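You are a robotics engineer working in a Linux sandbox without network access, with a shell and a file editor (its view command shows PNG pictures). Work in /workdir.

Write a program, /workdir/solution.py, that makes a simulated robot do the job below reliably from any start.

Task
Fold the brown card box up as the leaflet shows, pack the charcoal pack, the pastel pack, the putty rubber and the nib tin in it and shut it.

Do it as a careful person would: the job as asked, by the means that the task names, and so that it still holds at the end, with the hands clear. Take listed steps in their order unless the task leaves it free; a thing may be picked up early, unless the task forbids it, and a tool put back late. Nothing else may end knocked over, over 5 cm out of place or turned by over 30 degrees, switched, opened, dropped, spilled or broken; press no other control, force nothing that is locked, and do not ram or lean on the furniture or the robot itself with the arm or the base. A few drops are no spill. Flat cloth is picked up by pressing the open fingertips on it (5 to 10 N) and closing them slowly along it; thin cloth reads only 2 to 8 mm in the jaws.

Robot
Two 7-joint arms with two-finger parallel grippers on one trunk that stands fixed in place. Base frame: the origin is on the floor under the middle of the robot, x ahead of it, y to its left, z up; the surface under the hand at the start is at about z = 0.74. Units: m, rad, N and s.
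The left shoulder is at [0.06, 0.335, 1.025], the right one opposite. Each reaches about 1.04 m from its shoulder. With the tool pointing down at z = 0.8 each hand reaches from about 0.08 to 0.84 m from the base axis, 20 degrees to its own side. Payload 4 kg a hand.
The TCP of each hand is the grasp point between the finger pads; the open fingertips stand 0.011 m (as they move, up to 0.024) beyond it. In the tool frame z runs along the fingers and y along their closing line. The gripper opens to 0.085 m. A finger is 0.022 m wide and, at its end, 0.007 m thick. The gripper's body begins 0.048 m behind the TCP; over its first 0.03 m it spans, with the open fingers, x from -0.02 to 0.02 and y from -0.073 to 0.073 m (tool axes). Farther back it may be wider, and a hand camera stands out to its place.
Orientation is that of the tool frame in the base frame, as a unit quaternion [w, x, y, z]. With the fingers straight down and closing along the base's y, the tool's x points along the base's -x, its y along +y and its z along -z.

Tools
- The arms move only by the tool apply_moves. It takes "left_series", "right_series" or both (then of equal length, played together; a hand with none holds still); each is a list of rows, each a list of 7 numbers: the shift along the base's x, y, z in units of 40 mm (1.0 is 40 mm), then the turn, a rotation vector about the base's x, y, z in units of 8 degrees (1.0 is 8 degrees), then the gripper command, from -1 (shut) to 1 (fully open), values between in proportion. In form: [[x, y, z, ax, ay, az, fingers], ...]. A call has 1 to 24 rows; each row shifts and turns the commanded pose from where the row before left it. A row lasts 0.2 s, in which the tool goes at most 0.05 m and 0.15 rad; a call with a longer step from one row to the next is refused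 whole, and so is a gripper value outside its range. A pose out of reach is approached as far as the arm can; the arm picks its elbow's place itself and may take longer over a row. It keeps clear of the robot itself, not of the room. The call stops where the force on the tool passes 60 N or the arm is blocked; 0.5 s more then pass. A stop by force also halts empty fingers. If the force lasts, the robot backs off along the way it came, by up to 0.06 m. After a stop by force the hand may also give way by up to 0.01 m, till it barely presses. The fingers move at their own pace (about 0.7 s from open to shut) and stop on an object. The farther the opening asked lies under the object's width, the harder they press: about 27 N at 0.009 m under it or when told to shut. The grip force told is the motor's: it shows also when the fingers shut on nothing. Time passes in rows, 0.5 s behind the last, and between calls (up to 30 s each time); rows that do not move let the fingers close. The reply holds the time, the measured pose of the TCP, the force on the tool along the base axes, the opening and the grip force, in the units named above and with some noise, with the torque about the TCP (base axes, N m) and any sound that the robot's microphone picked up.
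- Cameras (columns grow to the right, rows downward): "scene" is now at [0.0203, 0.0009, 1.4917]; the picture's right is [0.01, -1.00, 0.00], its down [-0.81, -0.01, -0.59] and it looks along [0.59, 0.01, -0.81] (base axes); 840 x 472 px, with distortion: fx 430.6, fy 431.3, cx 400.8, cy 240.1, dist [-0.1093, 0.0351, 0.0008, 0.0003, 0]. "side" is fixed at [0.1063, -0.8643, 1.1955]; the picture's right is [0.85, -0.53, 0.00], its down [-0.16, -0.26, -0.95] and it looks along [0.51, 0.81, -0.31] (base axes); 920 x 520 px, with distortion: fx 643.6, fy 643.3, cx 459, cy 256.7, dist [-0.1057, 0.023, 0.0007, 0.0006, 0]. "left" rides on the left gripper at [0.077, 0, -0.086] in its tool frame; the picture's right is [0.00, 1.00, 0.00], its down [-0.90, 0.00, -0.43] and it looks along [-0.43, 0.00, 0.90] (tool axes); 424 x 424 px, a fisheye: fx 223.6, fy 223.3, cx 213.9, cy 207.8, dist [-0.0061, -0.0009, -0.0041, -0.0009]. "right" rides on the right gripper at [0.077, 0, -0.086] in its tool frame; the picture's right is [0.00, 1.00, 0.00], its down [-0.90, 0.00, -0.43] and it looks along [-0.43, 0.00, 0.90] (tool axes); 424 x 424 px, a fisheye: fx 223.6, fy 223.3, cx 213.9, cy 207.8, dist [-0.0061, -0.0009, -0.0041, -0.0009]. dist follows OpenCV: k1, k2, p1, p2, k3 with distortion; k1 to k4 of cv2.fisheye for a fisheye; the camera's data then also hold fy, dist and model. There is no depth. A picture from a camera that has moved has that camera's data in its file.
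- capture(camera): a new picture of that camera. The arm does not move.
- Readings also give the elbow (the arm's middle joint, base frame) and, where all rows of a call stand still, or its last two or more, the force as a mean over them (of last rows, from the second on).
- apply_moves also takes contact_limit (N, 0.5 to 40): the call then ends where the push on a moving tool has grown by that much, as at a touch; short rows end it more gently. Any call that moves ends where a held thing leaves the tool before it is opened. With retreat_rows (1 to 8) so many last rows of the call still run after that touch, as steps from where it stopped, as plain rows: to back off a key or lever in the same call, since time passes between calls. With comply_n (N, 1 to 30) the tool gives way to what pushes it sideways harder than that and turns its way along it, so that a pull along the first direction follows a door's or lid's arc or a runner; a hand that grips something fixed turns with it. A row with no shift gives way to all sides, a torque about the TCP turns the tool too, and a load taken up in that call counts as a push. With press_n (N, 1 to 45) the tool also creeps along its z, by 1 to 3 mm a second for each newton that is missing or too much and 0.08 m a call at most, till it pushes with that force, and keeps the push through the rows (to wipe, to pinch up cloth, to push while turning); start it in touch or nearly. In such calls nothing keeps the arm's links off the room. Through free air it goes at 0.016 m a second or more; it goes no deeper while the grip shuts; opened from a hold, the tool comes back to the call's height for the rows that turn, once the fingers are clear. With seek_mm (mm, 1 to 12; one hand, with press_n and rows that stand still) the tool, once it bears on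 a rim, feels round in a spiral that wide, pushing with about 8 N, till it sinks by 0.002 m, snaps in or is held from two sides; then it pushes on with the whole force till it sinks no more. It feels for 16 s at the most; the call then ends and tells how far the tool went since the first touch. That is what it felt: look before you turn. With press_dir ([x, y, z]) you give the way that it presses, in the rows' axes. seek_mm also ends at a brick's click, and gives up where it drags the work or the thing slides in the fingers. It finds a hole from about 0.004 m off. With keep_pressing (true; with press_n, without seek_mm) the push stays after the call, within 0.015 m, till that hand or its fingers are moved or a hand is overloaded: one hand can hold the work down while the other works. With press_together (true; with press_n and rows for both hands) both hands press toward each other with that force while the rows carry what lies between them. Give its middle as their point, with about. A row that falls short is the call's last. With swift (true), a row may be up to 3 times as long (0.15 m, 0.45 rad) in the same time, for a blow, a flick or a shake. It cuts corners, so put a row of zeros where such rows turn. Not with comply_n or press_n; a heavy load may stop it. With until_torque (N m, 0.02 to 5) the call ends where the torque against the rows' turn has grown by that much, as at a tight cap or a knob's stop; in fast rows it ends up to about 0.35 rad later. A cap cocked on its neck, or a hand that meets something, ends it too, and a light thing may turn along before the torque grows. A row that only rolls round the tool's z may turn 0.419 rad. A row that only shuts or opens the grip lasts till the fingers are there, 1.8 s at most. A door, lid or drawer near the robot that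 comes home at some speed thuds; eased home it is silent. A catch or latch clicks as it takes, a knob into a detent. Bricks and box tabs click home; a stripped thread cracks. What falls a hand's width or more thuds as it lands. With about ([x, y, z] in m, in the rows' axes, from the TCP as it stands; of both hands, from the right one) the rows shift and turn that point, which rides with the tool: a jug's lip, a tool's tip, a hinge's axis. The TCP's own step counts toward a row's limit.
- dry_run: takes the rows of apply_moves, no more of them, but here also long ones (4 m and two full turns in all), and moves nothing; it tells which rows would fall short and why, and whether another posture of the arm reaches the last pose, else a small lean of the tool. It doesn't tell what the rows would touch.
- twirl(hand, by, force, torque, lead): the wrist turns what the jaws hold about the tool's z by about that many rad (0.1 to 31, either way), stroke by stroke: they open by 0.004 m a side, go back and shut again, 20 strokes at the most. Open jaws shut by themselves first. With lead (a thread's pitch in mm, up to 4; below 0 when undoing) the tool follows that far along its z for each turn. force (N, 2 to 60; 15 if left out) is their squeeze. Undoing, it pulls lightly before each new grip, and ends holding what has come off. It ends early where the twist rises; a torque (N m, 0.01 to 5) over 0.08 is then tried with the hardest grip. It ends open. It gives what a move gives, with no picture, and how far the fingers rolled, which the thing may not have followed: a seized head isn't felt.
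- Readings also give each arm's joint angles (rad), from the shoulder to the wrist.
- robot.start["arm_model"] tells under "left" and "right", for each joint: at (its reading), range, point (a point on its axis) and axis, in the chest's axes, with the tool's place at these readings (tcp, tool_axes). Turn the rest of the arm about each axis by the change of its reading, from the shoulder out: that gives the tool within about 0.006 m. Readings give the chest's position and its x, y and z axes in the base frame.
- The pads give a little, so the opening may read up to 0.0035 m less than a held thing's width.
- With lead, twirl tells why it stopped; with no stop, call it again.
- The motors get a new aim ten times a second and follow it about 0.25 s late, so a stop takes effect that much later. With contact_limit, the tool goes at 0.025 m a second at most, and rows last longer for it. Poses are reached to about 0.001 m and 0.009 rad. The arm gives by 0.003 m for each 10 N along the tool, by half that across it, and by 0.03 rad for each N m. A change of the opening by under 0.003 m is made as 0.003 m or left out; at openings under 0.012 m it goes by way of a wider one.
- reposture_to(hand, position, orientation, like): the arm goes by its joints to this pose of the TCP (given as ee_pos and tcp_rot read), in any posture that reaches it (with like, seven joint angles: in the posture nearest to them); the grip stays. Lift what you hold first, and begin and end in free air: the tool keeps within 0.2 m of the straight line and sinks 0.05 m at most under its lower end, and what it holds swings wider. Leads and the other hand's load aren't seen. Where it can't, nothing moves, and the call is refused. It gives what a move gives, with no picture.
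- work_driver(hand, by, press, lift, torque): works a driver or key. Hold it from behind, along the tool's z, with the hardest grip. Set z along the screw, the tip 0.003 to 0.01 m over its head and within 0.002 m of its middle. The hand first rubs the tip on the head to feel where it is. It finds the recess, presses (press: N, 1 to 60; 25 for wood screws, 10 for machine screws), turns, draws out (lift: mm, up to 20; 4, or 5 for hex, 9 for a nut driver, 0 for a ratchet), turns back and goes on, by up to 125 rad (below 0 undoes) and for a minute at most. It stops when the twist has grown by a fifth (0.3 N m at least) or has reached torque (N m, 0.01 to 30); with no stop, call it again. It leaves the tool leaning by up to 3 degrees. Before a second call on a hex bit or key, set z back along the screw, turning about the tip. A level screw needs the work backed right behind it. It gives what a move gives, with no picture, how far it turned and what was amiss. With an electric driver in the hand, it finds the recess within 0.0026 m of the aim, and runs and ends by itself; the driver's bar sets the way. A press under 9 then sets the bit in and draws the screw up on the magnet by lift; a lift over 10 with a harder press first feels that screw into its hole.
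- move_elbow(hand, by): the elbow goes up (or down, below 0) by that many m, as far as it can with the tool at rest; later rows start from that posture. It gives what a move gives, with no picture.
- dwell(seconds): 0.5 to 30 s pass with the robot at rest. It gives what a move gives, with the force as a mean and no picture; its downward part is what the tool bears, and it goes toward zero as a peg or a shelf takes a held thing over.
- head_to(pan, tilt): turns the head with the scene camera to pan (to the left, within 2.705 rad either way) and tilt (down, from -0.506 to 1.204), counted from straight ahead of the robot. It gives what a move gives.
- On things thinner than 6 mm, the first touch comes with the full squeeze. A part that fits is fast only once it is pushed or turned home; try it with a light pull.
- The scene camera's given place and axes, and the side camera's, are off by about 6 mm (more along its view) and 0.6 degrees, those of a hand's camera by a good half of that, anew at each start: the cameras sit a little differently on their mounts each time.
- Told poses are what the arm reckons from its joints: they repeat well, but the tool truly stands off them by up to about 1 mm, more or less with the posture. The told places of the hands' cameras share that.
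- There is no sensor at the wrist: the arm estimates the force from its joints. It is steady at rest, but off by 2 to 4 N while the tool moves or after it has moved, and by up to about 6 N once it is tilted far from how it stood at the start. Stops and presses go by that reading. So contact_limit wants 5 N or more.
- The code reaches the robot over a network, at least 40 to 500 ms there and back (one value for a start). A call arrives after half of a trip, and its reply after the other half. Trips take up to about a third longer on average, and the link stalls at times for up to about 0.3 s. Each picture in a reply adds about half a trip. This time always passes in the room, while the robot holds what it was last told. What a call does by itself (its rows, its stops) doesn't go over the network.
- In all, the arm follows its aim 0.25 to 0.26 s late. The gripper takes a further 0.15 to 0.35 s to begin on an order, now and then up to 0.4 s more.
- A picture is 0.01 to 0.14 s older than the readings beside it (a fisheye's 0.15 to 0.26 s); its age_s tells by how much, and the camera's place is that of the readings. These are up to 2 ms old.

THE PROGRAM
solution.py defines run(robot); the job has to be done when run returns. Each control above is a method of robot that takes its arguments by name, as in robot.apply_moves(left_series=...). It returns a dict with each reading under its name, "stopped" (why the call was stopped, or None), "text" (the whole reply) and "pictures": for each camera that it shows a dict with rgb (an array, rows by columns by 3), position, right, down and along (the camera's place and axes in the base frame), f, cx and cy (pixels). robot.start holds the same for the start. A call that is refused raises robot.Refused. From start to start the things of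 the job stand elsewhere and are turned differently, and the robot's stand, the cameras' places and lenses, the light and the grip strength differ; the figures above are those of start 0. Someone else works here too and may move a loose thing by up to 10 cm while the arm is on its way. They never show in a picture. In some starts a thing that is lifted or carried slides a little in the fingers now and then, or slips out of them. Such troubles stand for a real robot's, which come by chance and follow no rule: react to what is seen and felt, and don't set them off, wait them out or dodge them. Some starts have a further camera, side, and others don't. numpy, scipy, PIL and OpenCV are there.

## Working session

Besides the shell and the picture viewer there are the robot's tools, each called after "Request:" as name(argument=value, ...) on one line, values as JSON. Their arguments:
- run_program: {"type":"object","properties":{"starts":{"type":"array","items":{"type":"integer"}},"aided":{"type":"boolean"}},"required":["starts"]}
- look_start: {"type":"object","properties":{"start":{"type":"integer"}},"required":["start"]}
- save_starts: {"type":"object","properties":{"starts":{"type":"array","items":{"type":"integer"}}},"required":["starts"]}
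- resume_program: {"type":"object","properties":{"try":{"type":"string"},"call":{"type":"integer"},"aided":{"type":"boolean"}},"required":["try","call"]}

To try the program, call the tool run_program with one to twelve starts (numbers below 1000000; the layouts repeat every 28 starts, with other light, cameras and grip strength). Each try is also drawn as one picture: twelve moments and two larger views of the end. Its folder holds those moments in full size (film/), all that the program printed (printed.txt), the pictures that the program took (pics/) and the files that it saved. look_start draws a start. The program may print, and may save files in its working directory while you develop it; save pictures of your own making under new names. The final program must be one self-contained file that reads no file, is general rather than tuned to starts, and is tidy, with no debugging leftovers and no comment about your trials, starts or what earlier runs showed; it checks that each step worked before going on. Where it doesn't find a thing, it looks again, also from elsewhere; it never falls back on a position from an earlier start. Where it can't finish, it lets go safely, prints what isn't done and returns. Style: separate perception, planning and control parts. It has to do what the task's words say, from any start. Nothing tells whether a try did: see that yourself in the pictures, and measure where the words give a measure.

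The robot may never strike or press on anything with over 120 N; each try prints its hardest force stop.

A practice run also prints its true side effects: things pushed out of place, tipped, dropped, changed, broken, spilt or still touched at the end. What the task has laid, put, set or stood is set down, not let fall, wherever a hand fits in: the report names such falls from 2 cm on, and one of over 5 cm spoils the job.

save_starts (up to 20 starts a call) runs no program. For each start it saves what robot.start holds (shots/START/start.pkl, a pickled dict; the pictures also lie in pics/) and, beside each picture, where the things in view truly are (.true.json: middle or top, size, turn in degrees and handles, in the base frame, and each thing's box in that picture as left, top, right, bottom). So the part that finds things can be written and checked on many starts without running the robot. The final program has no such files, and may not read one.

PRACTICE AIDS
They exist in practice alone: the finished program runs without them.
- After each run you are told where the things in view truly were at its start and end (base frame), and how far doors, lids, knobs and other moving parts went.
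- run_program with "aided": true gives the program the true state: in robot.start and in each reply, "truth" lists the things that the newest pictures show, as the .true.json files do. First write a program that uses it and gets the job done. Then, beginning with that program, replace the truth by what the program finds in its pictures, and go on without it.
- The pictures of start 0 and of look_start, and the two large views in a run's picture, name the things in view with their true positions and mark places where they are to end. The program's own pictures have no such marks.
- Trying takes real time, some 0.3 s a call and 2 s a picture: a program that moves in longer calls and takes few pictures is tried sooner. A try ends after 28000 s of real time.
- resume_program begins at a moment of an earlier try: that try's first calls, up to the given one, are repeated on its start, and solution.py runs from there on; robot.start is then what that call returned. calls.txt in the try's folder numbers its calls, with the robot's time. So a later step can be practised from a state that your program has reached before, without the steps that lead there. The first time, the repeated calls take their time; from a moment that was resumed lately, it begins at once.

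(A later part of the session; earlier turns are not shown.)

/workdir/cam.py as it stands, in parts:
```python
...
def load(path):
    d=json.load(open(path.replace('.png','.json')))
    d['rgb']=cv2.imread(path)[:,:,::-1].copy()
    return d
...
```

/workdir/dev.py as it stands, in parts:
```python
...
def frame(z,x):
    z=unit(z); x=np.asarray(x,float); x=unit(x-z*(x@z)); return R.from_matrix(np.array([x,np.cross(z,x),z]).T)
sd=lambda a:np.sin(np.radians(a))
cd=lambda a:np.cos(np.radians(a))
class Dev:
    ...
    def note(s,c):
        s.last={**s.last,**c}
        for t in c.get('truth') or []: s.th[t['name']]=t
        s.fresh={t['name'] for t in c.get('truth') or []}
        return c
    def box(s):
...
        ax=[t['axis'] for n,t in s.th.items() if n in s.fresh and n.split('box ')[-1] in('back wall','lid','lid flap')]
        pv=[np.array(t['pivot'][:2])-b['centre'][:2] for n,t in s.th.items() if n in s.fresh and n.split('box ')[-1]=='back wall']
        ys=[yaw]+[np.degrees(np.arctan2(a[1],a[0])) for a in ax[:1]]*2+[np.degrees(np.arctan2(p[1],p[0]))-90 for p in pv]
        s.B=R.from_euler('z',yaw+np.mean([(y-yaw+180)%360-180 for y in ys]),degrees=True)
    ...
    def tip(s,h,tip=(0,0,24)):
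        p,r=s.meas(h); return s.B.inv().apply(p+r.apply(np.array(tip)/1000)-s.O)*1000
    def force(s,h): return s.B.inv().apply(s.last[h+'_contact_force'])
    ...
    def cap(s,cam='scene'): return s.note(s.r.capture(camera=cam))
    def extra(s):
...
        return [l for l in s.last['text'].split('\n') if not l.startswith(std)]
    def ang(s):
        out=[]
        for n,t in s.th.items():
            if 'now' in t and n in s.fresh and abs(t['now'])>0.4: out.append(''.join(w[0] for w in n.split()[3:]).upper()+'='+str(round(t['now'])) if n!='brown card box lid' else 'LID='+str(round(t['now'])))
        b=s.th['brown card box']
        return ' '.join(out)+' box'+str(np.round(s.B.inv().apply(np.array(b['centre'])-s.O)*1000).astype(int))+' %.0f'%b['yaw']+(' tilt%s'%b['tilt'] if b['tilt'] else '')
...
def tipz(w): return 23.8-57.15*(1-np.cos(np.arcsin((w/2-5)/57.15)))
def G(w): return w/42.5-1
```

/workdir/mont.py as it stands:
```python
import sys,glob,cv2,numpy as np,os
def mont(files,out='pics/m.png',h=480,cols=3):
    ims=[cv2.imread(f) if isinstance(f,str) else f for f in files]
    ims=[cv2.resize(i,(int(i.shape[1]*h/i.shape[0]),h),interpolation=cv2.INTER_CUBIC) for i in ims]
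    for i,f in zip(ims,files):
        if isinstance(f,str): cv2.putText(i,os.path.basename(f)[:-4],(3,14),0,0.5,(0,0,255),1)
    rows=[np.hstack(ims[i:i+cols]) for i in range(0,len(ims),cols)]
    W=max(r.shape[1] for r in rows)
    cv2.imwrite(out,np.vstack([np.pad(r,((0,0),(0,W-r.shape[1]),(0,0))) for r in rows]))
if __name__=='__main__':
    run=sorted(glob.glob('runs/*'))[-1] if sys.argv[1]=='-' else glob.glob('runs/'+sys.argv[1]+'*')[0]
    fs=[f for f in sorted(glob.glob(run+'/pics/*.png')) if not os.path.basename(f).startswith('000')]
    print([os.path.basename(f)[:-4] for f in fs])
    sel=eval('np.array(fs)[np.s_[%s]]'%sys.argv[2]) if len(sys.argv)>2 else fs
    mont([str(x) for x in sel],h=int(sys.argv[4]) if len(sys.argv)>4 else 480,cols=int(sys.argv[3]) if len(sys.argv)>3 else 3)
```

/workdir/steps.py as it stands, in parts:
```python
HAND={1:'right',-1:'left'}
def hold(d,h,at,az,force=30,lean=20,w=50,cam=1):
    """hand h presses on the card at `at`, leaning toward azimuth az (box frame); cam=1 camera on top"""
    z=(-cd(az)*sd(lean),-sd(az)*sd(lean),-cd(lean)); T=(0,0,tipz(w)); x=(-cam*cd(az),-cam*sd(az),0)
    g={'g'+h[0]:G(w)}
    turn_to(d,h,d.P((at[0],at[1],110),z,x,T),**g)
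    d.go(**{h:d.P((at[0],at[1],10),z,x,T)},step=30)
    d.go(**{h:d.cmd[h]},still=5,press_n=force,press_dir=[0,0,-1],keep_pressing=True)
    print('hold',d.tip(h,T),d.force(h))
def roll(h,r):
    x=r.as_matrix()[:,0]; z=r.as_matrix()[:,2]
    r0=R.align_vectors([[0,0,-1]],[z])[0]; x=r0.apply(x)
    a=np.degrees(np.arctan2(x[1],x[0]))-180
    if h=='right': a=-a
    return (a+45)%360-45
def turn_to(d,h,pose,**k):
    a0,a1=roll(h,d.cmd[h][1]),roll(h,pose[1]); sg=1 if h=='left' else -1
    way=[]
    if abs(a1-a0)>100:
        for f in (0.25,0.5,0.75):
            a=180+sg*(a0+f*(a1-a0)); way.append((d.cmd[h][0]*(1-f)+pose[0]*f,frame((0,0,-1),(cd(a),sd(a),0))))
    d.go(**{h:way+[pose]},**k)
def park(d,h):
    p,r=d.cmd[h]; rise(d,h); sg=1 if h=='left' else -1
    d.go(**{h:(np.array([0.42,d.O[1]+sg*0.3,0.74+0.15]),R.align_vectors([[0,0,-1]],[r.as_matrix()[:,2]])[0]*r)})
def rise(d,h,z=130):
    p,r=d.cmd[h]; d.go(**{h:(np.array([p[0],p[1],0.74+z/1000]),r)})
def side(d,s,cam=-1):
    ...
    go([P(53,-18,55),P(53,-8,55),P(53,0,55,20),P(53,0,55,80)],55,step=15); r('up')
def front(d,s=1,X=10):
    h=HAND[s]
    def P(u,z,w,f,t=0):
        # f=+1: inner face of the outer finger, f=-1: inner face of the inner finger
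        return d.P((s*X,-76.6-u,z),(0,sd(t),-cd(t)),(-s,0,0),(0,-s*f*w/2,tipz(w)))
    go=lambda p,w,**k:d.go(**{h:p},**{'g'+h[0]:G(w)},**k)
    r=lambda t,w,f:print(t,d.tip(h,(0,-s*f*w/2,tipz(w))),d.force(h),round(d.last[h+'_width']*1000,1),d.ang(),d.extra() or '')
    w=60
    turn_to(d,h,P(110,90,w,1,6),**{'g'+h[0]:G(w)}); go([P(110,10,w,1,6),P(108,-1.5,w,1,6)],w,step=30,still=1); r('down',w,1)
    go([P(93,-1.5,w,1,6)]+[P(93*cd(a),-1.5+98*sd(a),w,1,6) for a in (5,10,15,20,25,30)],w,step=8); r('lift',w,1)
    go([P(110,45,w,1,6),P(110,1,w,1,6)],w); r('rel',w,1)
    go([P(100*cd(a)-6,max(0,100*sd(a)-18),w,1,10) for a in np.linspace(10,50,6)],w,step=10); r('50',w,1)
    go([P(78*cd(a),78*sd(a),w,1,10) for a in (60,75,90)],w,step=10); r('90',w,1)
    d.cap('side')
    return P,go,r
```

```bash
cd /workdir; python3 -c "
from mont import *
r='runs/016_start15/'
mont([r+'film/'+sorted(os.listdir(r+'film'))[-2]]+sorted(glob.glob(r+'pics/*side.png'))[-2:-1],cols=2,h=520); print(os.listdir(r+'film'))"
```

```text
['09_160s.png', '11_198s.png', '01_13s.png', '04_65s.png', '07_117s.png', '05_80s.png', '06_104s.png', '00_0s.png', '03_47s.png', '10_176s.png', '02_36s.png', '08_137s.png']
```

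View /workdir/pics/m.png

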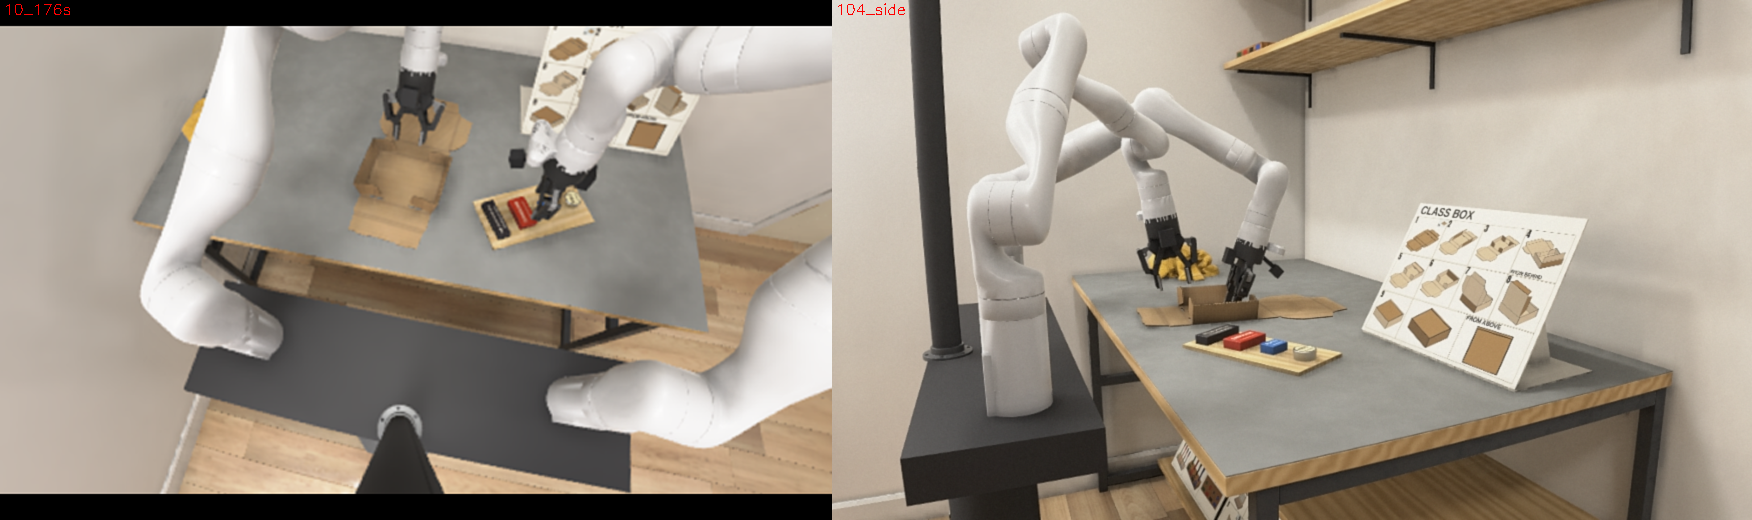

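```bash
cd /workdir; cat >> dev.py <<'E'
def post(d):
    print('  post',*[(h[0],d.last[h+'_joint angles'],d.last[h+'_elbow']) for h in('left','right')])
E
cat > exp.py <<'E'
def run(robot):
    d=Dev(robot); d.cap(); d.box(); post(d)
    park(d,'right'); post(d)
    hold(d,'left',(0,35),90,cam=-1); post(d)
    s=1; h='right'; X=0
    def P(u,z,w,f,t=0): return d.P((s*X,-76.6-u,z),(0,sd(t),-cd(t)),(-s,0,0),(0,-s*f*w/2,tipz(w)))
    go=lambda p,w,**k:d.go(**{h:p},**{'g'+h[0]:G(w)},**k)
    r=lambda t,w,f:print(t,d.tip(h,(0,-s*f*w/2,tipz(w))),d.force(h),[(n[15:],t['now']) for n,t in d.th.items() if n[15:] in('front wall','wall top','inner wall')])
    w=60
    turn_to(d,h,P(110,90,w,1,6),gr=G(w)); go([P(110,10,w,1,6),P(108,-1.5,w,1,6)],w,step=30,still=1); r('down',w,1); post(d)
    for u in (100,96,93,91): go(P(u,-1.5,w,1,6),w,still=1); r(u,w,1)
    for a in (3,6,10,15,20,25,30): go(P(91*cd(a),-1.5+98*sd(a),w,1,6),w,step=8); r(a,w,1)
    go([P(110,45,w,1,6),P(110,1,w,1,6)],w); r('rel',w,1)
E
cat dev.py steps.py exp.py > solution.py
```

```text
(no output)
```

Request:
resume_program(try="015_start15", call=67, aided=true)

```text
start 15: the program ran to its end; ended at 196 s after 21 calls; force stops 0; side effects: class box is still touched; picture: runs/017_start15/film.png
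truly, at the start (base frame, m): brown card box middle [0.51, 0.106, 0.741], turned -96.0 degrees; charcoal pack middle [0.438, -0.133, 0.757], turned 32.0 degrees; brown card box inside top [0.512, 0.106, 0.743], turned -96.0 degrees; pastel pack middle [0.471, -0.195, 0.757], turned 29.0 degrees; putty rubber middle [0.503, -0.256, 0.756], turned 27.0 degrees; nib tin middle [0.536, -0.318, 0.757], turned 28.0 degrees; brown card box back wall middle [0.61, 0.096, 0.741], turned to -0.0 degrees (shut 90.0, open 0.0); goods board middle [0.488, -0.228, 0.744], turned 28.0 degrees; brown card box right side middle [0.498, -0.008, 0.741], turned to 0.0 degrees (shut 90.0, open 0.0); brown card box left side middle [0.522, 0.221, 0.741], turned to 0.0 degrees (shut 90.0, open 0.0); brown card box front wall middle [0.41, 0.117, 0.741], turned to -0.0 degrees (shut 90.0, open 0.0); brown card box right back ear middle [0.597, -0.018, 0.741], turned to 0.0 degrees (shut 90.0, open 0.0); brown card box left back ear middle [0.621, 0.21, 0.741], turned to 0.0 degrees (shut 90.0, open 0.0); brown card box wall top middle [0.384, 0.119, 0.741], turned to -0.0 degrees (shut 90.0, open 0.0); brown card box right front ear middle [0.396, 0.003, 0.741], turned to -0.0 degrees (shut 90.0, open 0.0); brown card box lid middle [0.704, 0.086, 0.741], turned to 0.0 degrees (shut 90.0, open 0.0)
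truly, at the end (base frame, m): brown card box middle [0.516, 0.106, 0.741], turned -96.0 degrees; charcoal pack middle [0.438, -0.133, 0.757], turned 32.0 degrees; brown card box inside top [0.518, 0.106, 0.743], turned -96.0 degrees; pastel pack middle [0.471, -0.195, 0.757], turned 29.0 degrees; putty rubber middle [0.503, -0.256, 0.756], turned 27.0 degrees; nib tin middle [0.536, -0.318, 0.757], turned 28.0 degrees; brown card box inner wall middle [0.363, 0.122, 0.742], turned to -0.1 degrees (shut 90.0, open 0.0); brown card box wall top middle [0.39, 0.119, 0.742], turned to -0.1 degrees (shut 90.0, open 0.0); brown card box back wall middle [0.616, 0.096, 0.742], turned to 0.0 degrees (shut 90.0, open 0.0); brown card box front wall middle [0.416, 0.117, 0.742], turned to 0.4 degrees (shut 90.0, open 0.0); brown card box right back ear middle [0.58, 0.027, 0.771], turned to 93.8 degrees (shut 90.0, open 0.0); brown card box left back ear middle [0.595, 0.172, 0.772], turned to 93.7 degrees (shut 90.0, open 0.0); brown card box right side middle [0.506, 0.009, 0.764], turned to 74.6 degrees (shut 90.0, open 0.0); brown card box left side middle [0.526, 0.205, 0.764], turned to 72.2 degrees (shut 90.0, open 0.0); brown card box left front ear middle [0.452, 0.184, 0.773], turned to 92.6 degrees (shut 90.0, open 0.0); brown card box right front ear middle [0.438, 0.044, 0.772], turned to 93.1 degrees (shut 90.0, open 0.0)
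truly, parts that move: brown card box back wall turns from 90 (shut) to 0 (open) degrees: -0 at the start, -0 to -0 on the way, 0 at the end; brown card box right side turns from 90 (shut) to 0 (open) degrees: 0 at the start, 0 to 74.6 on the way, 74.6 at the end; brown card box left side turns from 90 (shut) to 0 (open) degrees: 0 at the start, 0 to 72.2 on the way, 72.2 at the end; brown card box front wall turns from 90 (shut) to 0 (open) degrees: -0 at the start, -0 to 13.7 on the way, 0.4 at the end; brown card box right back ear turns from 90 (shut) to 0 (open) degrees: 0 at the start, 0 to 93.8 on the way, 93.8 at the end; brown card box left back ear turns from 90 (shut) to 0 (open) degrees: 0 at the start, 0 to 93.8 on the way, 93.7 at the end; brown card box wall top turns from 90 (shut) to 0 (open) degrees: -0 at the start, -0.1 to 10.2 on the way, -0.1 at the end; brown card box right front ear turns from 90 (shut) to 0 (open) degrees: -0 at the start, -0 to 93.1 on the way, 93.1 at the end
  post ('l', [-0.077, 0.845, -0.682, 1.344, 0.546, 1.143, 2.578], [0.37, 0.3599, 1.3069]) ('r', [0.049, 0.838, -0.785, 1.621, 0.286, 0.524, 0.7], [0.37, -0.3221, 1.3098])
  post ('l', [-0.077, 0.845, -0.682, 1.344, 0.546, 1.143, 2.578], [0.37, 0.3599, 1.3069]) ('r', [-0.124, 0.469, -0.661, 1.929, 0.374, 0.866, 0.735], [0.2451, -0.3599, 1.402])
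hold [ 0.3 33.3  6.3] [-4.5 -9.6 30.6]
  post ('l', [0.4, 1.094, 0.052, 1.016, -0.136, 1.372, -0.216], [0.407, 0.189, 1.2169]) ('r', [-0.122, 0.471, -0.661, 1.929, 0.374, 0.866, 0.735], [0.2451, -0.3599, 1.402])
down [   0.4 -185.     1. ] [ 1.2 -0.1  4.4] [('front wall', 0.0), ('wall top', -0.0), ('inner wall', -0.0)]
  post ('l', [0.4, 1.094, 0.052, 1.016, -0.136, 1.37, -0.216], [0.407, 0.1891, 1.2171]) ('r', [0.806, 0.901, -0.407, 1.543, 0.599, 0.789, -0.031], [0.291, -0.097, 1.288])
100 [   0.1 -179.3    0.7] [ 0.5 -3.8  4.8] [('front wall', 0.0), ('wall top', -0.0), ('inner wall', -0.0)]
96 [   0.1 -175.1    0.8] [ 0.2 -3.3  4.8] [('front wall', 0.0), ('wall top', -0.0), ('inner wall', -0.0)]
93 [  -0.  -174.5    0.6] [ 0.5 -6.2  5.5] [('front wall', 0.0), ('wall top', -0.0), ('inner wall', -0.0)]
91 [  -0.  -174.     0.6] [-0.  -8.3  4.2] [('front wall', 0.0), ('wall top', -0.0), ('inner wall', -0.0)]
3 [   0.6 -172.9    3. ] [-0.3 -6.8  0.1] [('front wall', 1.0), ('wall top', 0.4), ('inner wall', 0.3)]
6 [   0.4 -172.6    8. ] [ 0.9 -6.4 -0.8] [('front wall', 2.4), ('wall top', 1.9), ('inner wall', 1.6)]
10 [   0.6 -171.5   15.4] [ 1.5 -5.5 -1.2] [('front wall', 4.9), ('wall top', 3.9), ('inner wall', 3.4)]
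15 [   0.6 -169.5   23.6] [ 0.4 -4.6 -1.6] [('front wall', 7.7), ('wall top', 6.0), ('inner wall', 5.4)]
20 [   0.6 -166.7   31.4] [ 0.3 -4.7 -0.8] [('front wall', 10.7), ('wall top', 8.0), ('inner wall', 7.1)]
25 [   0.4 -163.    39.7] [-0.2 -4.5 -0.6] [('front wall', 13.7), ('wall top', 10.2), ('inner wall', 9.1)]
30 [   0.7 -155.8   48.3] [ 0.9 -0.6 -0.9] [('front wall', 0.4), ('wall top', -0.1), ('inner wall', -0.1)]
rel [   0.1 -187.2    2.3] [-0.1  0.2  0.7] [('front wall', 0.4), ('wall top', -0.1), ('inner wall', -0.1)]
```

```bash
cd /workdir
cat > kin.py <<'E'
from scipy.optimize import least_squares
class Kin:
    def __init__(s,start,hand):
        m=start['arm_model'][hand]; s.side=1 if hand=='left' else -1
        A=np.array(start['chest axes']).T; c=np.array(start['chest position'])
        s.at=np.array(m['at']); s.lim=np.array(m['range'])
        s.pt=np.array(m['point'])@A.T+c; s.ax=np.array(m['axis'])@A.T; s.ax/=np.linalg.norm(s.ax,axis=1)[:,None]
        s.tcp=A@m['tcp']+c; s.rot=R.from_matrix(A@np.array(m['tool_axes']).T).as_matrix()
    def fk(s,q):
        M=np.eye(3); t=np.zeros(3); pts=[]
        for Rj,p in zip(R.from_rotvec(s.ax*(np.asarray(q)-s.at)[:,None]).as_matrix(),s.pt):
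            pts.append(M@p+t); t=t+M@(p-Rj@p); M=M@Rj
        return M@s.tcp+t,M@s.rot,np.array(pts)
    def ik(s,pose,out=0.47):
        p,r=pose; Rm=r.as_matrix(); best=None
        def res(q):
            t,M,pts=s.fk(q)
            return np.r_[(t-p)*30,R.from_matrix(M@Rm.T).as_rotvec()*8,(pts[3,1]*s.side-out)*2,np.maximum(np.abs(q-s.lim.mean(1))-(s.lim[:,1]-s.lim[:,0])/2+0.35,0)*1.0]
        for j7 in (2.2,0,-2.2):
            o=least_squares(res,[-0.4,0.8,-1.1,1.5,0.7,1.3,j7],bounds=(s.lim[:,0]+0.02,s.lim[:,1]-0.02),max_nfev=40)
            if best is None or o.cost<best.cost: best=o
        return best.x,best.cost
E
cat >> kin.py <<'E'
def travel(d,h,pose,w=None,out=0.47):
    if w is not None and abs(G(w)-d.grip[h])>1e-3: d.go(**{'g'+h[0]:G(w)})
    q,c=Kin(MODEL,h).ik(pose,out)
    x,y,z,ww=pose[1].as_quat()
    c=d.note(d.r.reposture_to(hand=h,position=[float(v) for v in pose[0]],orientation=[float(v) for v in (ww,x,y,z)],like=[float(v) for v in q]))
    if c['stopped'] or d.extra(): print('  travel',c['stopped'],d.extra())
    d.cmd[h]=pose
E
python3 - <<'E'
import pickle
exec(open('dev.py').read()); exec(open('kin.py').read())
st=pickle.load(open('shots/15/start.pkl','rb'))
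open('kin.py','a').write('MODEL='+repr({k:st[k] for k in('arm_model','chest axes','chest position')})+'\n')
np.set_printoptions(precision=2)
k=Kin(st,'left'); print(k.fk([0.4, 1.094, 0.052, 1.016, -0.136, 1.372, -0.216])[2][3])
import time
for h in('left','right'):
  k=Kin(st,h)
  for a in (0,90,180,270):
    for y in (0.0,0.2):
      t=time.time(); q,c=k.ik((np.array([0.45,y,0.78]),frame((0,0,-1),(-cd(a),-k.side*sd(a),0)))); print(h,a,y,q,round(c,4),k.fk(q)[2][[3,5]].ravel(),round(time.time()-t,2))
E
python3 - <<'E'
s=open('/workdir/steps.py').read()
a=s.index('def roll'); b=s.index('def rise')
s=s[:a]+'''def park(d,h):
    rise(d,h); sg=1 if h=='left' else -1
    travel(d,h,(np.array([0.42,d.O[1]+sg*0.3,0.74+0.17]),frame((0,0,-1),(0,-sg,0))))
'''+s[b:]
s=s.replace("turn_to(d,h,d.P((at[0],at[1],110),z,x,T),**g)","travel(d,h,d.P((at[0],at[1],120),z,x,T),w)")
s=s.replace("still=5,press_n=force,press_dir=[0,0,-1],keep_pressing=True)","still=5,press_n=force,press_dir=[0,0,-1],keep_pressing=True,comply_n=2)")
s=s[:s.index('def front')]+'''def front(d,s=1,X=0):
    h=HAND[s]
    def P(u,z,w,f,t=0):
        # f=+1: inner face of the outer finger, f=-1: inner face of the inner finger
        return d.P((s*X,-76.6-u,z),(0,sd(t),-cd(t)),(-s,0,0),(0,s*f*w/2*FS,tipz(w)))
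    go=lambda p,w,**k:d.go(**{h:p},**{'g'+h[0]:G(w)},**k)
    r=lambda t,w,f:print(t,d.tip(h,(0,s*f*w/2*FS,tipz(w))),d.force(h),round(d.last[h+'_width']*1000,1),d.ang(),d.extra() or '')
    return P,go,r
FS=-1
def front_up(d,s=1):
    P,go,r=front(d,s); h=HAND[s]
    w=60
    travel(d,h,P(110,110,w,1,6),w); go([P(110,10,w,1,6),P(108,-1.5,w,1,6)],w,step=30); go(P(90,-1.5,w,1,6),w,step=8,still=1); r('in',w,1)
    go([P(90*cd(a),-1.5+93*sd(a),w,1,6) for a in (4,8,12,16,20,25,30,35,40)],w,step=8); r('lift',w,1)
    go([P(95,55,w,1,6),P(110,40,w,1,6),P(110,1,w,1,6)],w); r('rel',w,1)
    go([P(100*cd(a)-7,max(0,100*sd(a)-18),w,1,10) for a in np.linspace(10,50,6)],w,step=10); r('50',w,1)
    go([P(76*cd(a),76*sd(a),w,1,10) for a in (60,75,90,100)],w,step=10); r('100',w,1)
    d.cap('side')
'''
open('/workdir/steps.py','w').write(s)
E
cd /workdir; cat > exp.py <<'E'
def run(robot):
    d=Dev(robot); d.cap(); d.box()
    park(d,'right')
    hold(d,'left',(0,35),90,cam=-1); post(d)
    front_up(d); post(d)
E
cat dev.py kin.py steps.py exp.py > solution.py
```

```text
[0.41 0.19 1.22]
left 0 0.0 [ 0.06  1.42 -1.54  1.59  1.42  1.53  1.5 ] 0.0486 [0.48 0.31 1.09 0.45 0.   1.09] 0.06
left 0 0.2 [-0.37  1.05 -1.17  1.94  1.17  1.05  1.79] 0.0 [0.39 0.47 1.24 0.45 0.2  1.09] 0.05
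left 90 0.0 [ 0.06  1.42 -1.54  1.59  1.42  1.53 -0.08] 0.0485 [0.48 0.32 1.09 0.45 0.   1.09] 0.07
left 90 0.2 [-0.37  1.05 -1.17  1.94  1.16  1.05  0.22] 0.0 [0.39 0.47 1.24 0.45 0.2  1.09] 0.06
left 180 0.0 [ 0.06  1.42 -1.54  1.59  1.42  1.53 -1.65] 0.0486 [0.48 0.31 1.09 0.45 0.   1.09] 0.08
left 180 0.2 [-0.37  1.05 -1.17  1.94  1.17  1.05 -1.35] 0.0 [0.39 0.47 1.24 0.45 0.2  1.09] 0.06
left 270 0.0 [ 0.07  1.53 -1.68  1.6   1.53  1.67  3.03] 0.1072 [0.48 0.31 1.05 0.45 0.   1.09] 0.07
left 270 0.2 [-0.26  0.88 -0.91  1.95  0.96  0.83 -2.76] 0.0066 [0.37 0.42 1.3  0.45 0.2  1.09] 0.05
right 0 0.0 [ 0.06  1.42 -1.54  1.59  1.42  1.53  1.49] 0.0486 [ 0.48 -0.31  1.09  0.45 -0.    1.09] 0.06
right 0 0.2 [ 0.56  1.44 -1.47  0.91  1.41  1.56  1.67] 0.2525 [ 0.42 -0.12  1.08  0.45  0.2   1.09] 0.07
right 90 0.0 [ 0.06  1.42 -1.54  1.59  1.42  1.53 -0.08] 0.0486 [ 0.48 -0.31  1.09  0.45 -0.    1.09] 0.07
right 90 0.2 [ 0.56  1.44 -1.47  0.91  1.41  1.56  0.1 ] 0.2526 [ 0.42 -0.12  1.08  0.45  0.2   1.09] 0.07
right 180 0.0 [ 0.06  1.42 -1.54  1.59  1.42  1.53 -1.65] 0.0486 [ 0.48 -0.31  1.09  0.45 -0.    1.09] 0.08
right 180 0.2 [ 0.56  1.44 -1.47  0.91  1.41  1.56 -1.47] 0.2527 [ 0.42 -0.12  1.08  0.45  0.2   1.09] 0.08
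right 270 0.0 [ 0.07  1.53 -1.68  1.6   1.53  1.67  3.03] 0.107 [ 0.48 -0.31  1.05  0.45 -0.    1.09] 0.07
right 270 0.2 [ 0.62  1.26 -0.97  0.9   0.94  1.33 -2.92] 0.2943 [ 0.39 -0.1   1.16  0.45  0.2   1.09] 0.06
```

Request:
resume_program(try="015_start15", call=67, aided=true)

```text
start 15: the program ran to its end; ended at 204 s after 16 calls; force stops 0; side effects: class box is still touched; picture: runs/018_start15/film.png
truly, at the start (base frame, m): brown card box middle [0.51, 0.106, 0.741], turned -96.0 degrees; charcoal pack middle [0.438, -0.133, 0.757], turned 32.0 degrees; brown card box inside top [0.512, 0.106, 0.743], turned -96.0 degrees; pastel pack middle [0.471, -0.195, 0.757], turned 29.0 degrees; putty rubber middle [0.503, -0.256, 0.756], turned 27.0 degrees; nib tin middle [0.536, -0.318, 0.757], turned 28.0 degrees; brown card box back wall middle [0.61, 0.096, 0.741], turned to -0.0 degrees (shut 90.0, open 0.0); goods board middle [0.488, -0.228, 0.744], turned 28.0 degrees; brown card box right side middle [0.498, -0.008, 0.741], turned to 0.0 degrees (shut 90.0, open 0.0); brown card box left side middle [0.522, 0.221, 0.741], turned to 0.0 degrees (shut 90.0, open 0.0); brown card box front wall middle [0.41, 0.117, 0.741], turned to -0.0 degrees (shut 90.0, open 0.0); brown card box right back ear middle [0.597, -0.018, 0.741], turned to 0.0 degrees (shut 90.0, open 0.0); brown card box left back ear middle [0.621, 0.21, 0.741], turned to 0.0 degrees (shut 90.0, open 0.0); brown card box wall top middle [0.384, 0.119, 0.741], turned to -0.0 degrees (shut 90.0, open 0.0); brown card box right front ear middle [0.396, 0.003, 0.741], turned to -0.0 degrees (shut 90.0, open 0.0); brown card box lid middle [0.704, 0.086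, 0.741], turned to 0.0 degrees (shut 90.0, open 0.0)
truly, at the end (base frame, m): brown card box middle [0.513, 0.107, 0.741], turned -96.0 degrees; charcoal pack middle [0.438, -0.133, 0.757], turned 32.0 degrees; brown card box inside top [0.515, 0.107, 0.743], turned -96.0 degrees; pastel pack middle [0.471, -0.195, 0.757], turned 29.0 degrees; putty rubber middle [0.503, -0.256, 0.756], turned 27.0 degrees; nib tin middle [0.536, -0.318, 0.757], turned 28.0 degrees; brown card box back wall middle [0.613, 0.097, 0.741], turned to 0.1 degrees (shut 90.0, open 0.0); brown card box right back ear middle [0.577, 0.028, 0.771], turned to 93.8 degrees (shut 90.0, open 0.0); brown card box left back ear middle [0.592, 0.173, 0.772], turned to 93.7 degrees (shut 90.0, open 0.0); brown card box right front ear middle [0.435, 0.045, 0.772], turned to 93.1 degrees (shut 90.0, open 0.0); brown card box left front ear middle [0.449, 0.185, 0.773], turned to 92.7 degrees (shut 90.0, open 0.0); brown card box right side middle [0.503, 0.01, 0.764], turned to 74.6 degrees (shut 90.0, open 0.0); brown card box left side middle [0.524, 0.205, 0.764], turned to 72.2 degrees (shut 90.0, open 0.0); brown card box front wall middle [0.414, 0.118, 0.742], turned to 1.0 degrees (shut 90.0, open 0.0); brown card box wall top middle [0.387, 0.12, 0.743], turned to 13.2 degrees (shut 90.0, open 0.0); brown card box inner wall middle [0.362, 0.123, 0.749], turned to -1.2 degrees (shut 90.0, open 0.0)
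truly, parts that move: brown card box back wall turns from 90 (shut) to 0 (open) degrees: -0 at the start, -0 to 0.1 on the way, 0.1 at the end; brown card box right side turns from 90 (shut) to 0 (open) degrees: 0 at the start, 0 to 74.6 on the way, 74.6 at the end; brown card box left side turns from 90 (shut) to 0 (open) degrees: 0 at the start, 0 to 72.2 on the way, 72.2 at the end; brown card box front wall turns from 90 (shut) to 0 (open) degrees: -0 at the start, -0 to 1 on the way, 1 at the end; brown card box right back ear turns from 90 (shut) to 0 (open) degrees: 0 at the start, 0 to 93.8 on the way, 93.8 at the end; brown card box left back ear turns from 90 (shut) to 0 (open) degrees: 0 at the start, 0 to 93.8 on the way, 93.7 at the end; brown card box wall top turns from 90 (shut) to 0 (open) degrees: -0 at the start, -0 to 13.2 on the way, 13.2 at the end; brown card box right front ear turns from 90 (shut) to 0 (open) degrees: -0 at the start, -0 to 93.1 on the way, 93.1 at the end
hold [-0.1 35.2  6.9] [-1.7 -2.8 29. ]
  post ('l', [0.024, 1.316, -1.047, 0.993, 0.82, 1.546, -0.74], [0.466, 0.3291, 1.1358]) ('r', [-0.456, 0.752, -1.326, 1.888, 0.798, 1.173, 0.412], [0.3091, -0.4639, 1.336])
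in [  -1.2 -174.8    0.5] [ 2.  -9.5  5.8] 61.2 LBE=94 RS=75 RFE=93 RBE=94 LS=72 LFE=93 box[0 0 1] -96 
lift [  -0.2 -145.4   58.5] [ 0.2  0.  -1.4] 59.2 LBE=94 RS=75 RFE=93 RBE=94 LS=72 LFE=93 WT=1 IW=-1 box[0 0 1] -96 
rel [  -0.2 -186.3    1.1] [0.9 0.5 0.1] 59.2 LBE=94 RS=75 RFE=93 RBE=94 LS=72 LFE=93 WT=1 IW=-1 box[0 0 1] -96 
50 [   0.1 -133.2   58.5] [ 0.1 -0.1 -0.8] 59.2 LBE=94 RS=75 RFE=93 RBE=94 LS=72 LFE=93 FW=1 WT=13 IW=-1 box[0 0 1] -96 
100 [  0.9 -62.4  74.7] [-1.  -0.8  0.1] 59.2 LBE=94 RS=75 RFE=93 RBE=94 LS=72 LFE=93 FW=1 WT=13 IW=-1 box[0 0 1] -96 
  post ('l', [0.023, 1.312, -1.044, 1.005, 0.822, 1.534, -0.745], [0.466, 0.329, 1.1369]) ('r', [0.4, 1.138, -1.164, 1.276, 1.203, 1.363, -0.089], [0.413, -0.191, 1.2058])
```

```bash
cd /workdir; ls; cat dev.py
```

```text
cam.py
dev.py
exp.py
kin.py
mont.py
pics
runs
shots
show_truth.py
solution.py
start0
steps.py
import numpy as np, json
from scipy.spatial.transform import Rotation as R, Slerp
np.set_printoptions(suppress=True,precision=1,linewidth=200)
def unit(v):
    v=np.asarray(v,float); return v/np.linalg.norm(v)
def frame(z,x):
    z=unit(z); x=np.asarray(x,float); x=unit(x-z*(x@z)); return R.from_matrix(np.array([x,np.cross(z,x),z]).T)
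sd=lambda a:np.sin(np.radians(a))
cd=lambda a:np.cos(np.radians(a))
class Dev:
    def __init__(s,robot):
        s.r=robot; s.last=robot.start; s.grip={}; s.cmd={}; s.th={}
        for h in('left','right'):
            s.grip[h]=1 if s.last[h+'_width']>0.08 else (-1 if s.last[h+'_width']<0.004 else s.last[h+'_width']/0.0425-1); s.sync(h)
        s.note(s.last)
        if 'brown card box' not in s.th: s.cap()
        s.box()
    def note(s,c):
        s.last={**s.last,**c}
        for t in c.get('truth') or []: s.th[t['name']]=t
        s.fresh={t['name'] for t in c.get('truth') or []}
        return c
    def box(s):
        b=s.th['brown card box']; s.O=np.array([b['centre'][0],b['centre'][1],0.74]); yaw=b['yaw']
        ax=[t['axis'] for n,t in s.th.items() if n in s.fresh and n.split('box ')[-1] in('back wall','lid','lid flap')]
        pv=[np.array(t['pivot'][:2])-b['centre'][:2] for n,t in s.th.items() if n in s.fresh and n.split('box ')[-1]=='back wall']
        ys=[yaw]+[np.degrees(np.arctan2(a[1],a[0])) for a in ax[:1]]*2+[np.degrees(np.arctan2(p[1],p[0]))-90 for p in pv]
        s.B=R.from_euler('z',yaw+np.mean([(y-yaw+180)%360-180 for y in ys]),degrees=True)
    def meas(s,h):
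        q=s.last[h+'_tcp_rot']; return np.array(s.last[h+'_ee_pos']),R.from_quat([q[1],q[2],q[3],q[0]])
    def sync(s,h): s.cmd[h]=s.meas(h)
    def P(s,p,z=(0,0,-1),x=(0,-1,0),tip=(0,0,24)):
        rot=s.B*frame(z,x)
        return s.O+s.B.apply(np.array(p,float)/1000)-rot.apply(np.array(tip)/1000),rot
    def tip(s,h,tip=(0,0,24)):
        p,r=s.meas(h); return s.B.inv().apply(p+r.apply(np.array(tip)/1000)-s.O)*1000
    def force(s,h): return s.B.inv().apply(s.last[h+'_contact_force'])
    def go(s,left=None,right=None,step=40,turn=0.13,gl=None,gr=None,still=0,**kw):
        ways={h:(w if isinstance(w,list) else [w]) for h,w in(('left',left),('right',right)) if w is not None}
        if gl is not None: s.grip['left']=gl; ways.setdefault('left',None)
        if gr is not None: s.grip['right']=gr; ways.setdefault('right',None)
        n=max([len(w) for w in ways.values() if w]+[1])
        for h in ways:
            ways[h]=ways[h] or [s.cmd[h]]
            ways[h]=ways[h]+[ways[h][-1]]*(n-len(ways[h]))
        rows={h:[] for h in ways}; wi=[]
        for i in range(n):
            d={h:(ways[h][i][0]-s.cmd[h][0],(ways[h][i][1]*s.cmd[h][1].inv()).as_rotvec()) for h in ways}
            k=max(1,int(np.ceil(max(max(np.linalg.norm(a)*1000/step,np.linalg.norm(b)/turn) for a,b in d.values())-1e-6)))
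            wi+=[i]*k
            for h in ways:
                rows[h]+=[[float(v) for v in np.r_[d[h][0]/k/0.04,d[h][1]/k/np.radians(8),s.grip[h]]]]*k
                s.cmd[h]=ways[h][i]
        for h in ways: rows[h]+=[[0]*6+[s.grip[h]]]*still
        N=len(next(iter(rows.values())))
        for a in range(0,N,24):
            c=s.note(s.r.apply_moves(**{h+'_series':rows[h][a:a+24] for h in rows},**kw))
            if c['stopped']:
                print('  STOP',c['stopped'])
                for h in ways: s.sync(h)
                if 'held thing' in c['stopped'] and not kw:
                    k=min(a+int(c['stopped'].split('row ')[1].split()[0].strip(':,')),len(wi))-1
                    return s.go(step=step,turn=turn,still=still,**{h:ways[h][wi[k]:] for h in ways})
                break
        if 'press_n' in kw:
            for h in ways: s.sync(h)
        for h in ways:
            p,r=s.meas(h); e=np.linalg.norm(p-s.cmd[h][0])*1000; a=np.degrees((r*s.cmd[h][1].inv()).magnitude())
            if e>18 or a>4: print('  OFF',h,round(e,1),round(a,1))
        return c
    def cap(s,cam='scene'): return s.note(s.r.capture(camera=cam))
    def extra(s):
        std=('clock','left_','right_','chest','head','right joints','left joints','taken')
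        return [l for l in s.last['text'].split('\n') if not l.startswith(std)]
    def ang(s):
        out=[]
        for n,t in s.th.items():
            if 'now' in t and n in s.fresh and abs(t['now'])>0.4: out.append(''.join(w[0] for w in n.split()[3:]).upper()+'='+str(round(t['now'])) if n!='brown card box lid' else 'LID='+str(round(t['now'])))
        b=s.th['brown card box']
        return ' '.join(out)+' box'+str(np.round(s.B.inv().apply(np.array(b['centre'])-s.O)*1000).astype(int))+' %.0f'%b['yaw']+(' tilt%s'%b['tilt'] if b['tilt'] else '')
    def rep(s,tag,*hs):
        print(tag,'t%.0f'%s.last['clock'],*['%s %s F%s w%.1f'%(h[0],s.tip(h),s.force(h),s.last[h+'_width']*1000) for h in hs],s.ang(),s.extra() or '')
def tipz(w): return 23.8-57.15*(1-np.cos(np.arcsin((w/2-5)/57.15)))
def G(w): return w/42.5-1
def post(d):
    print('  post',*[(h[0],d.last[h+'_joint angles'],d.last[h+'_elbow']) for h in('left','right')])
```

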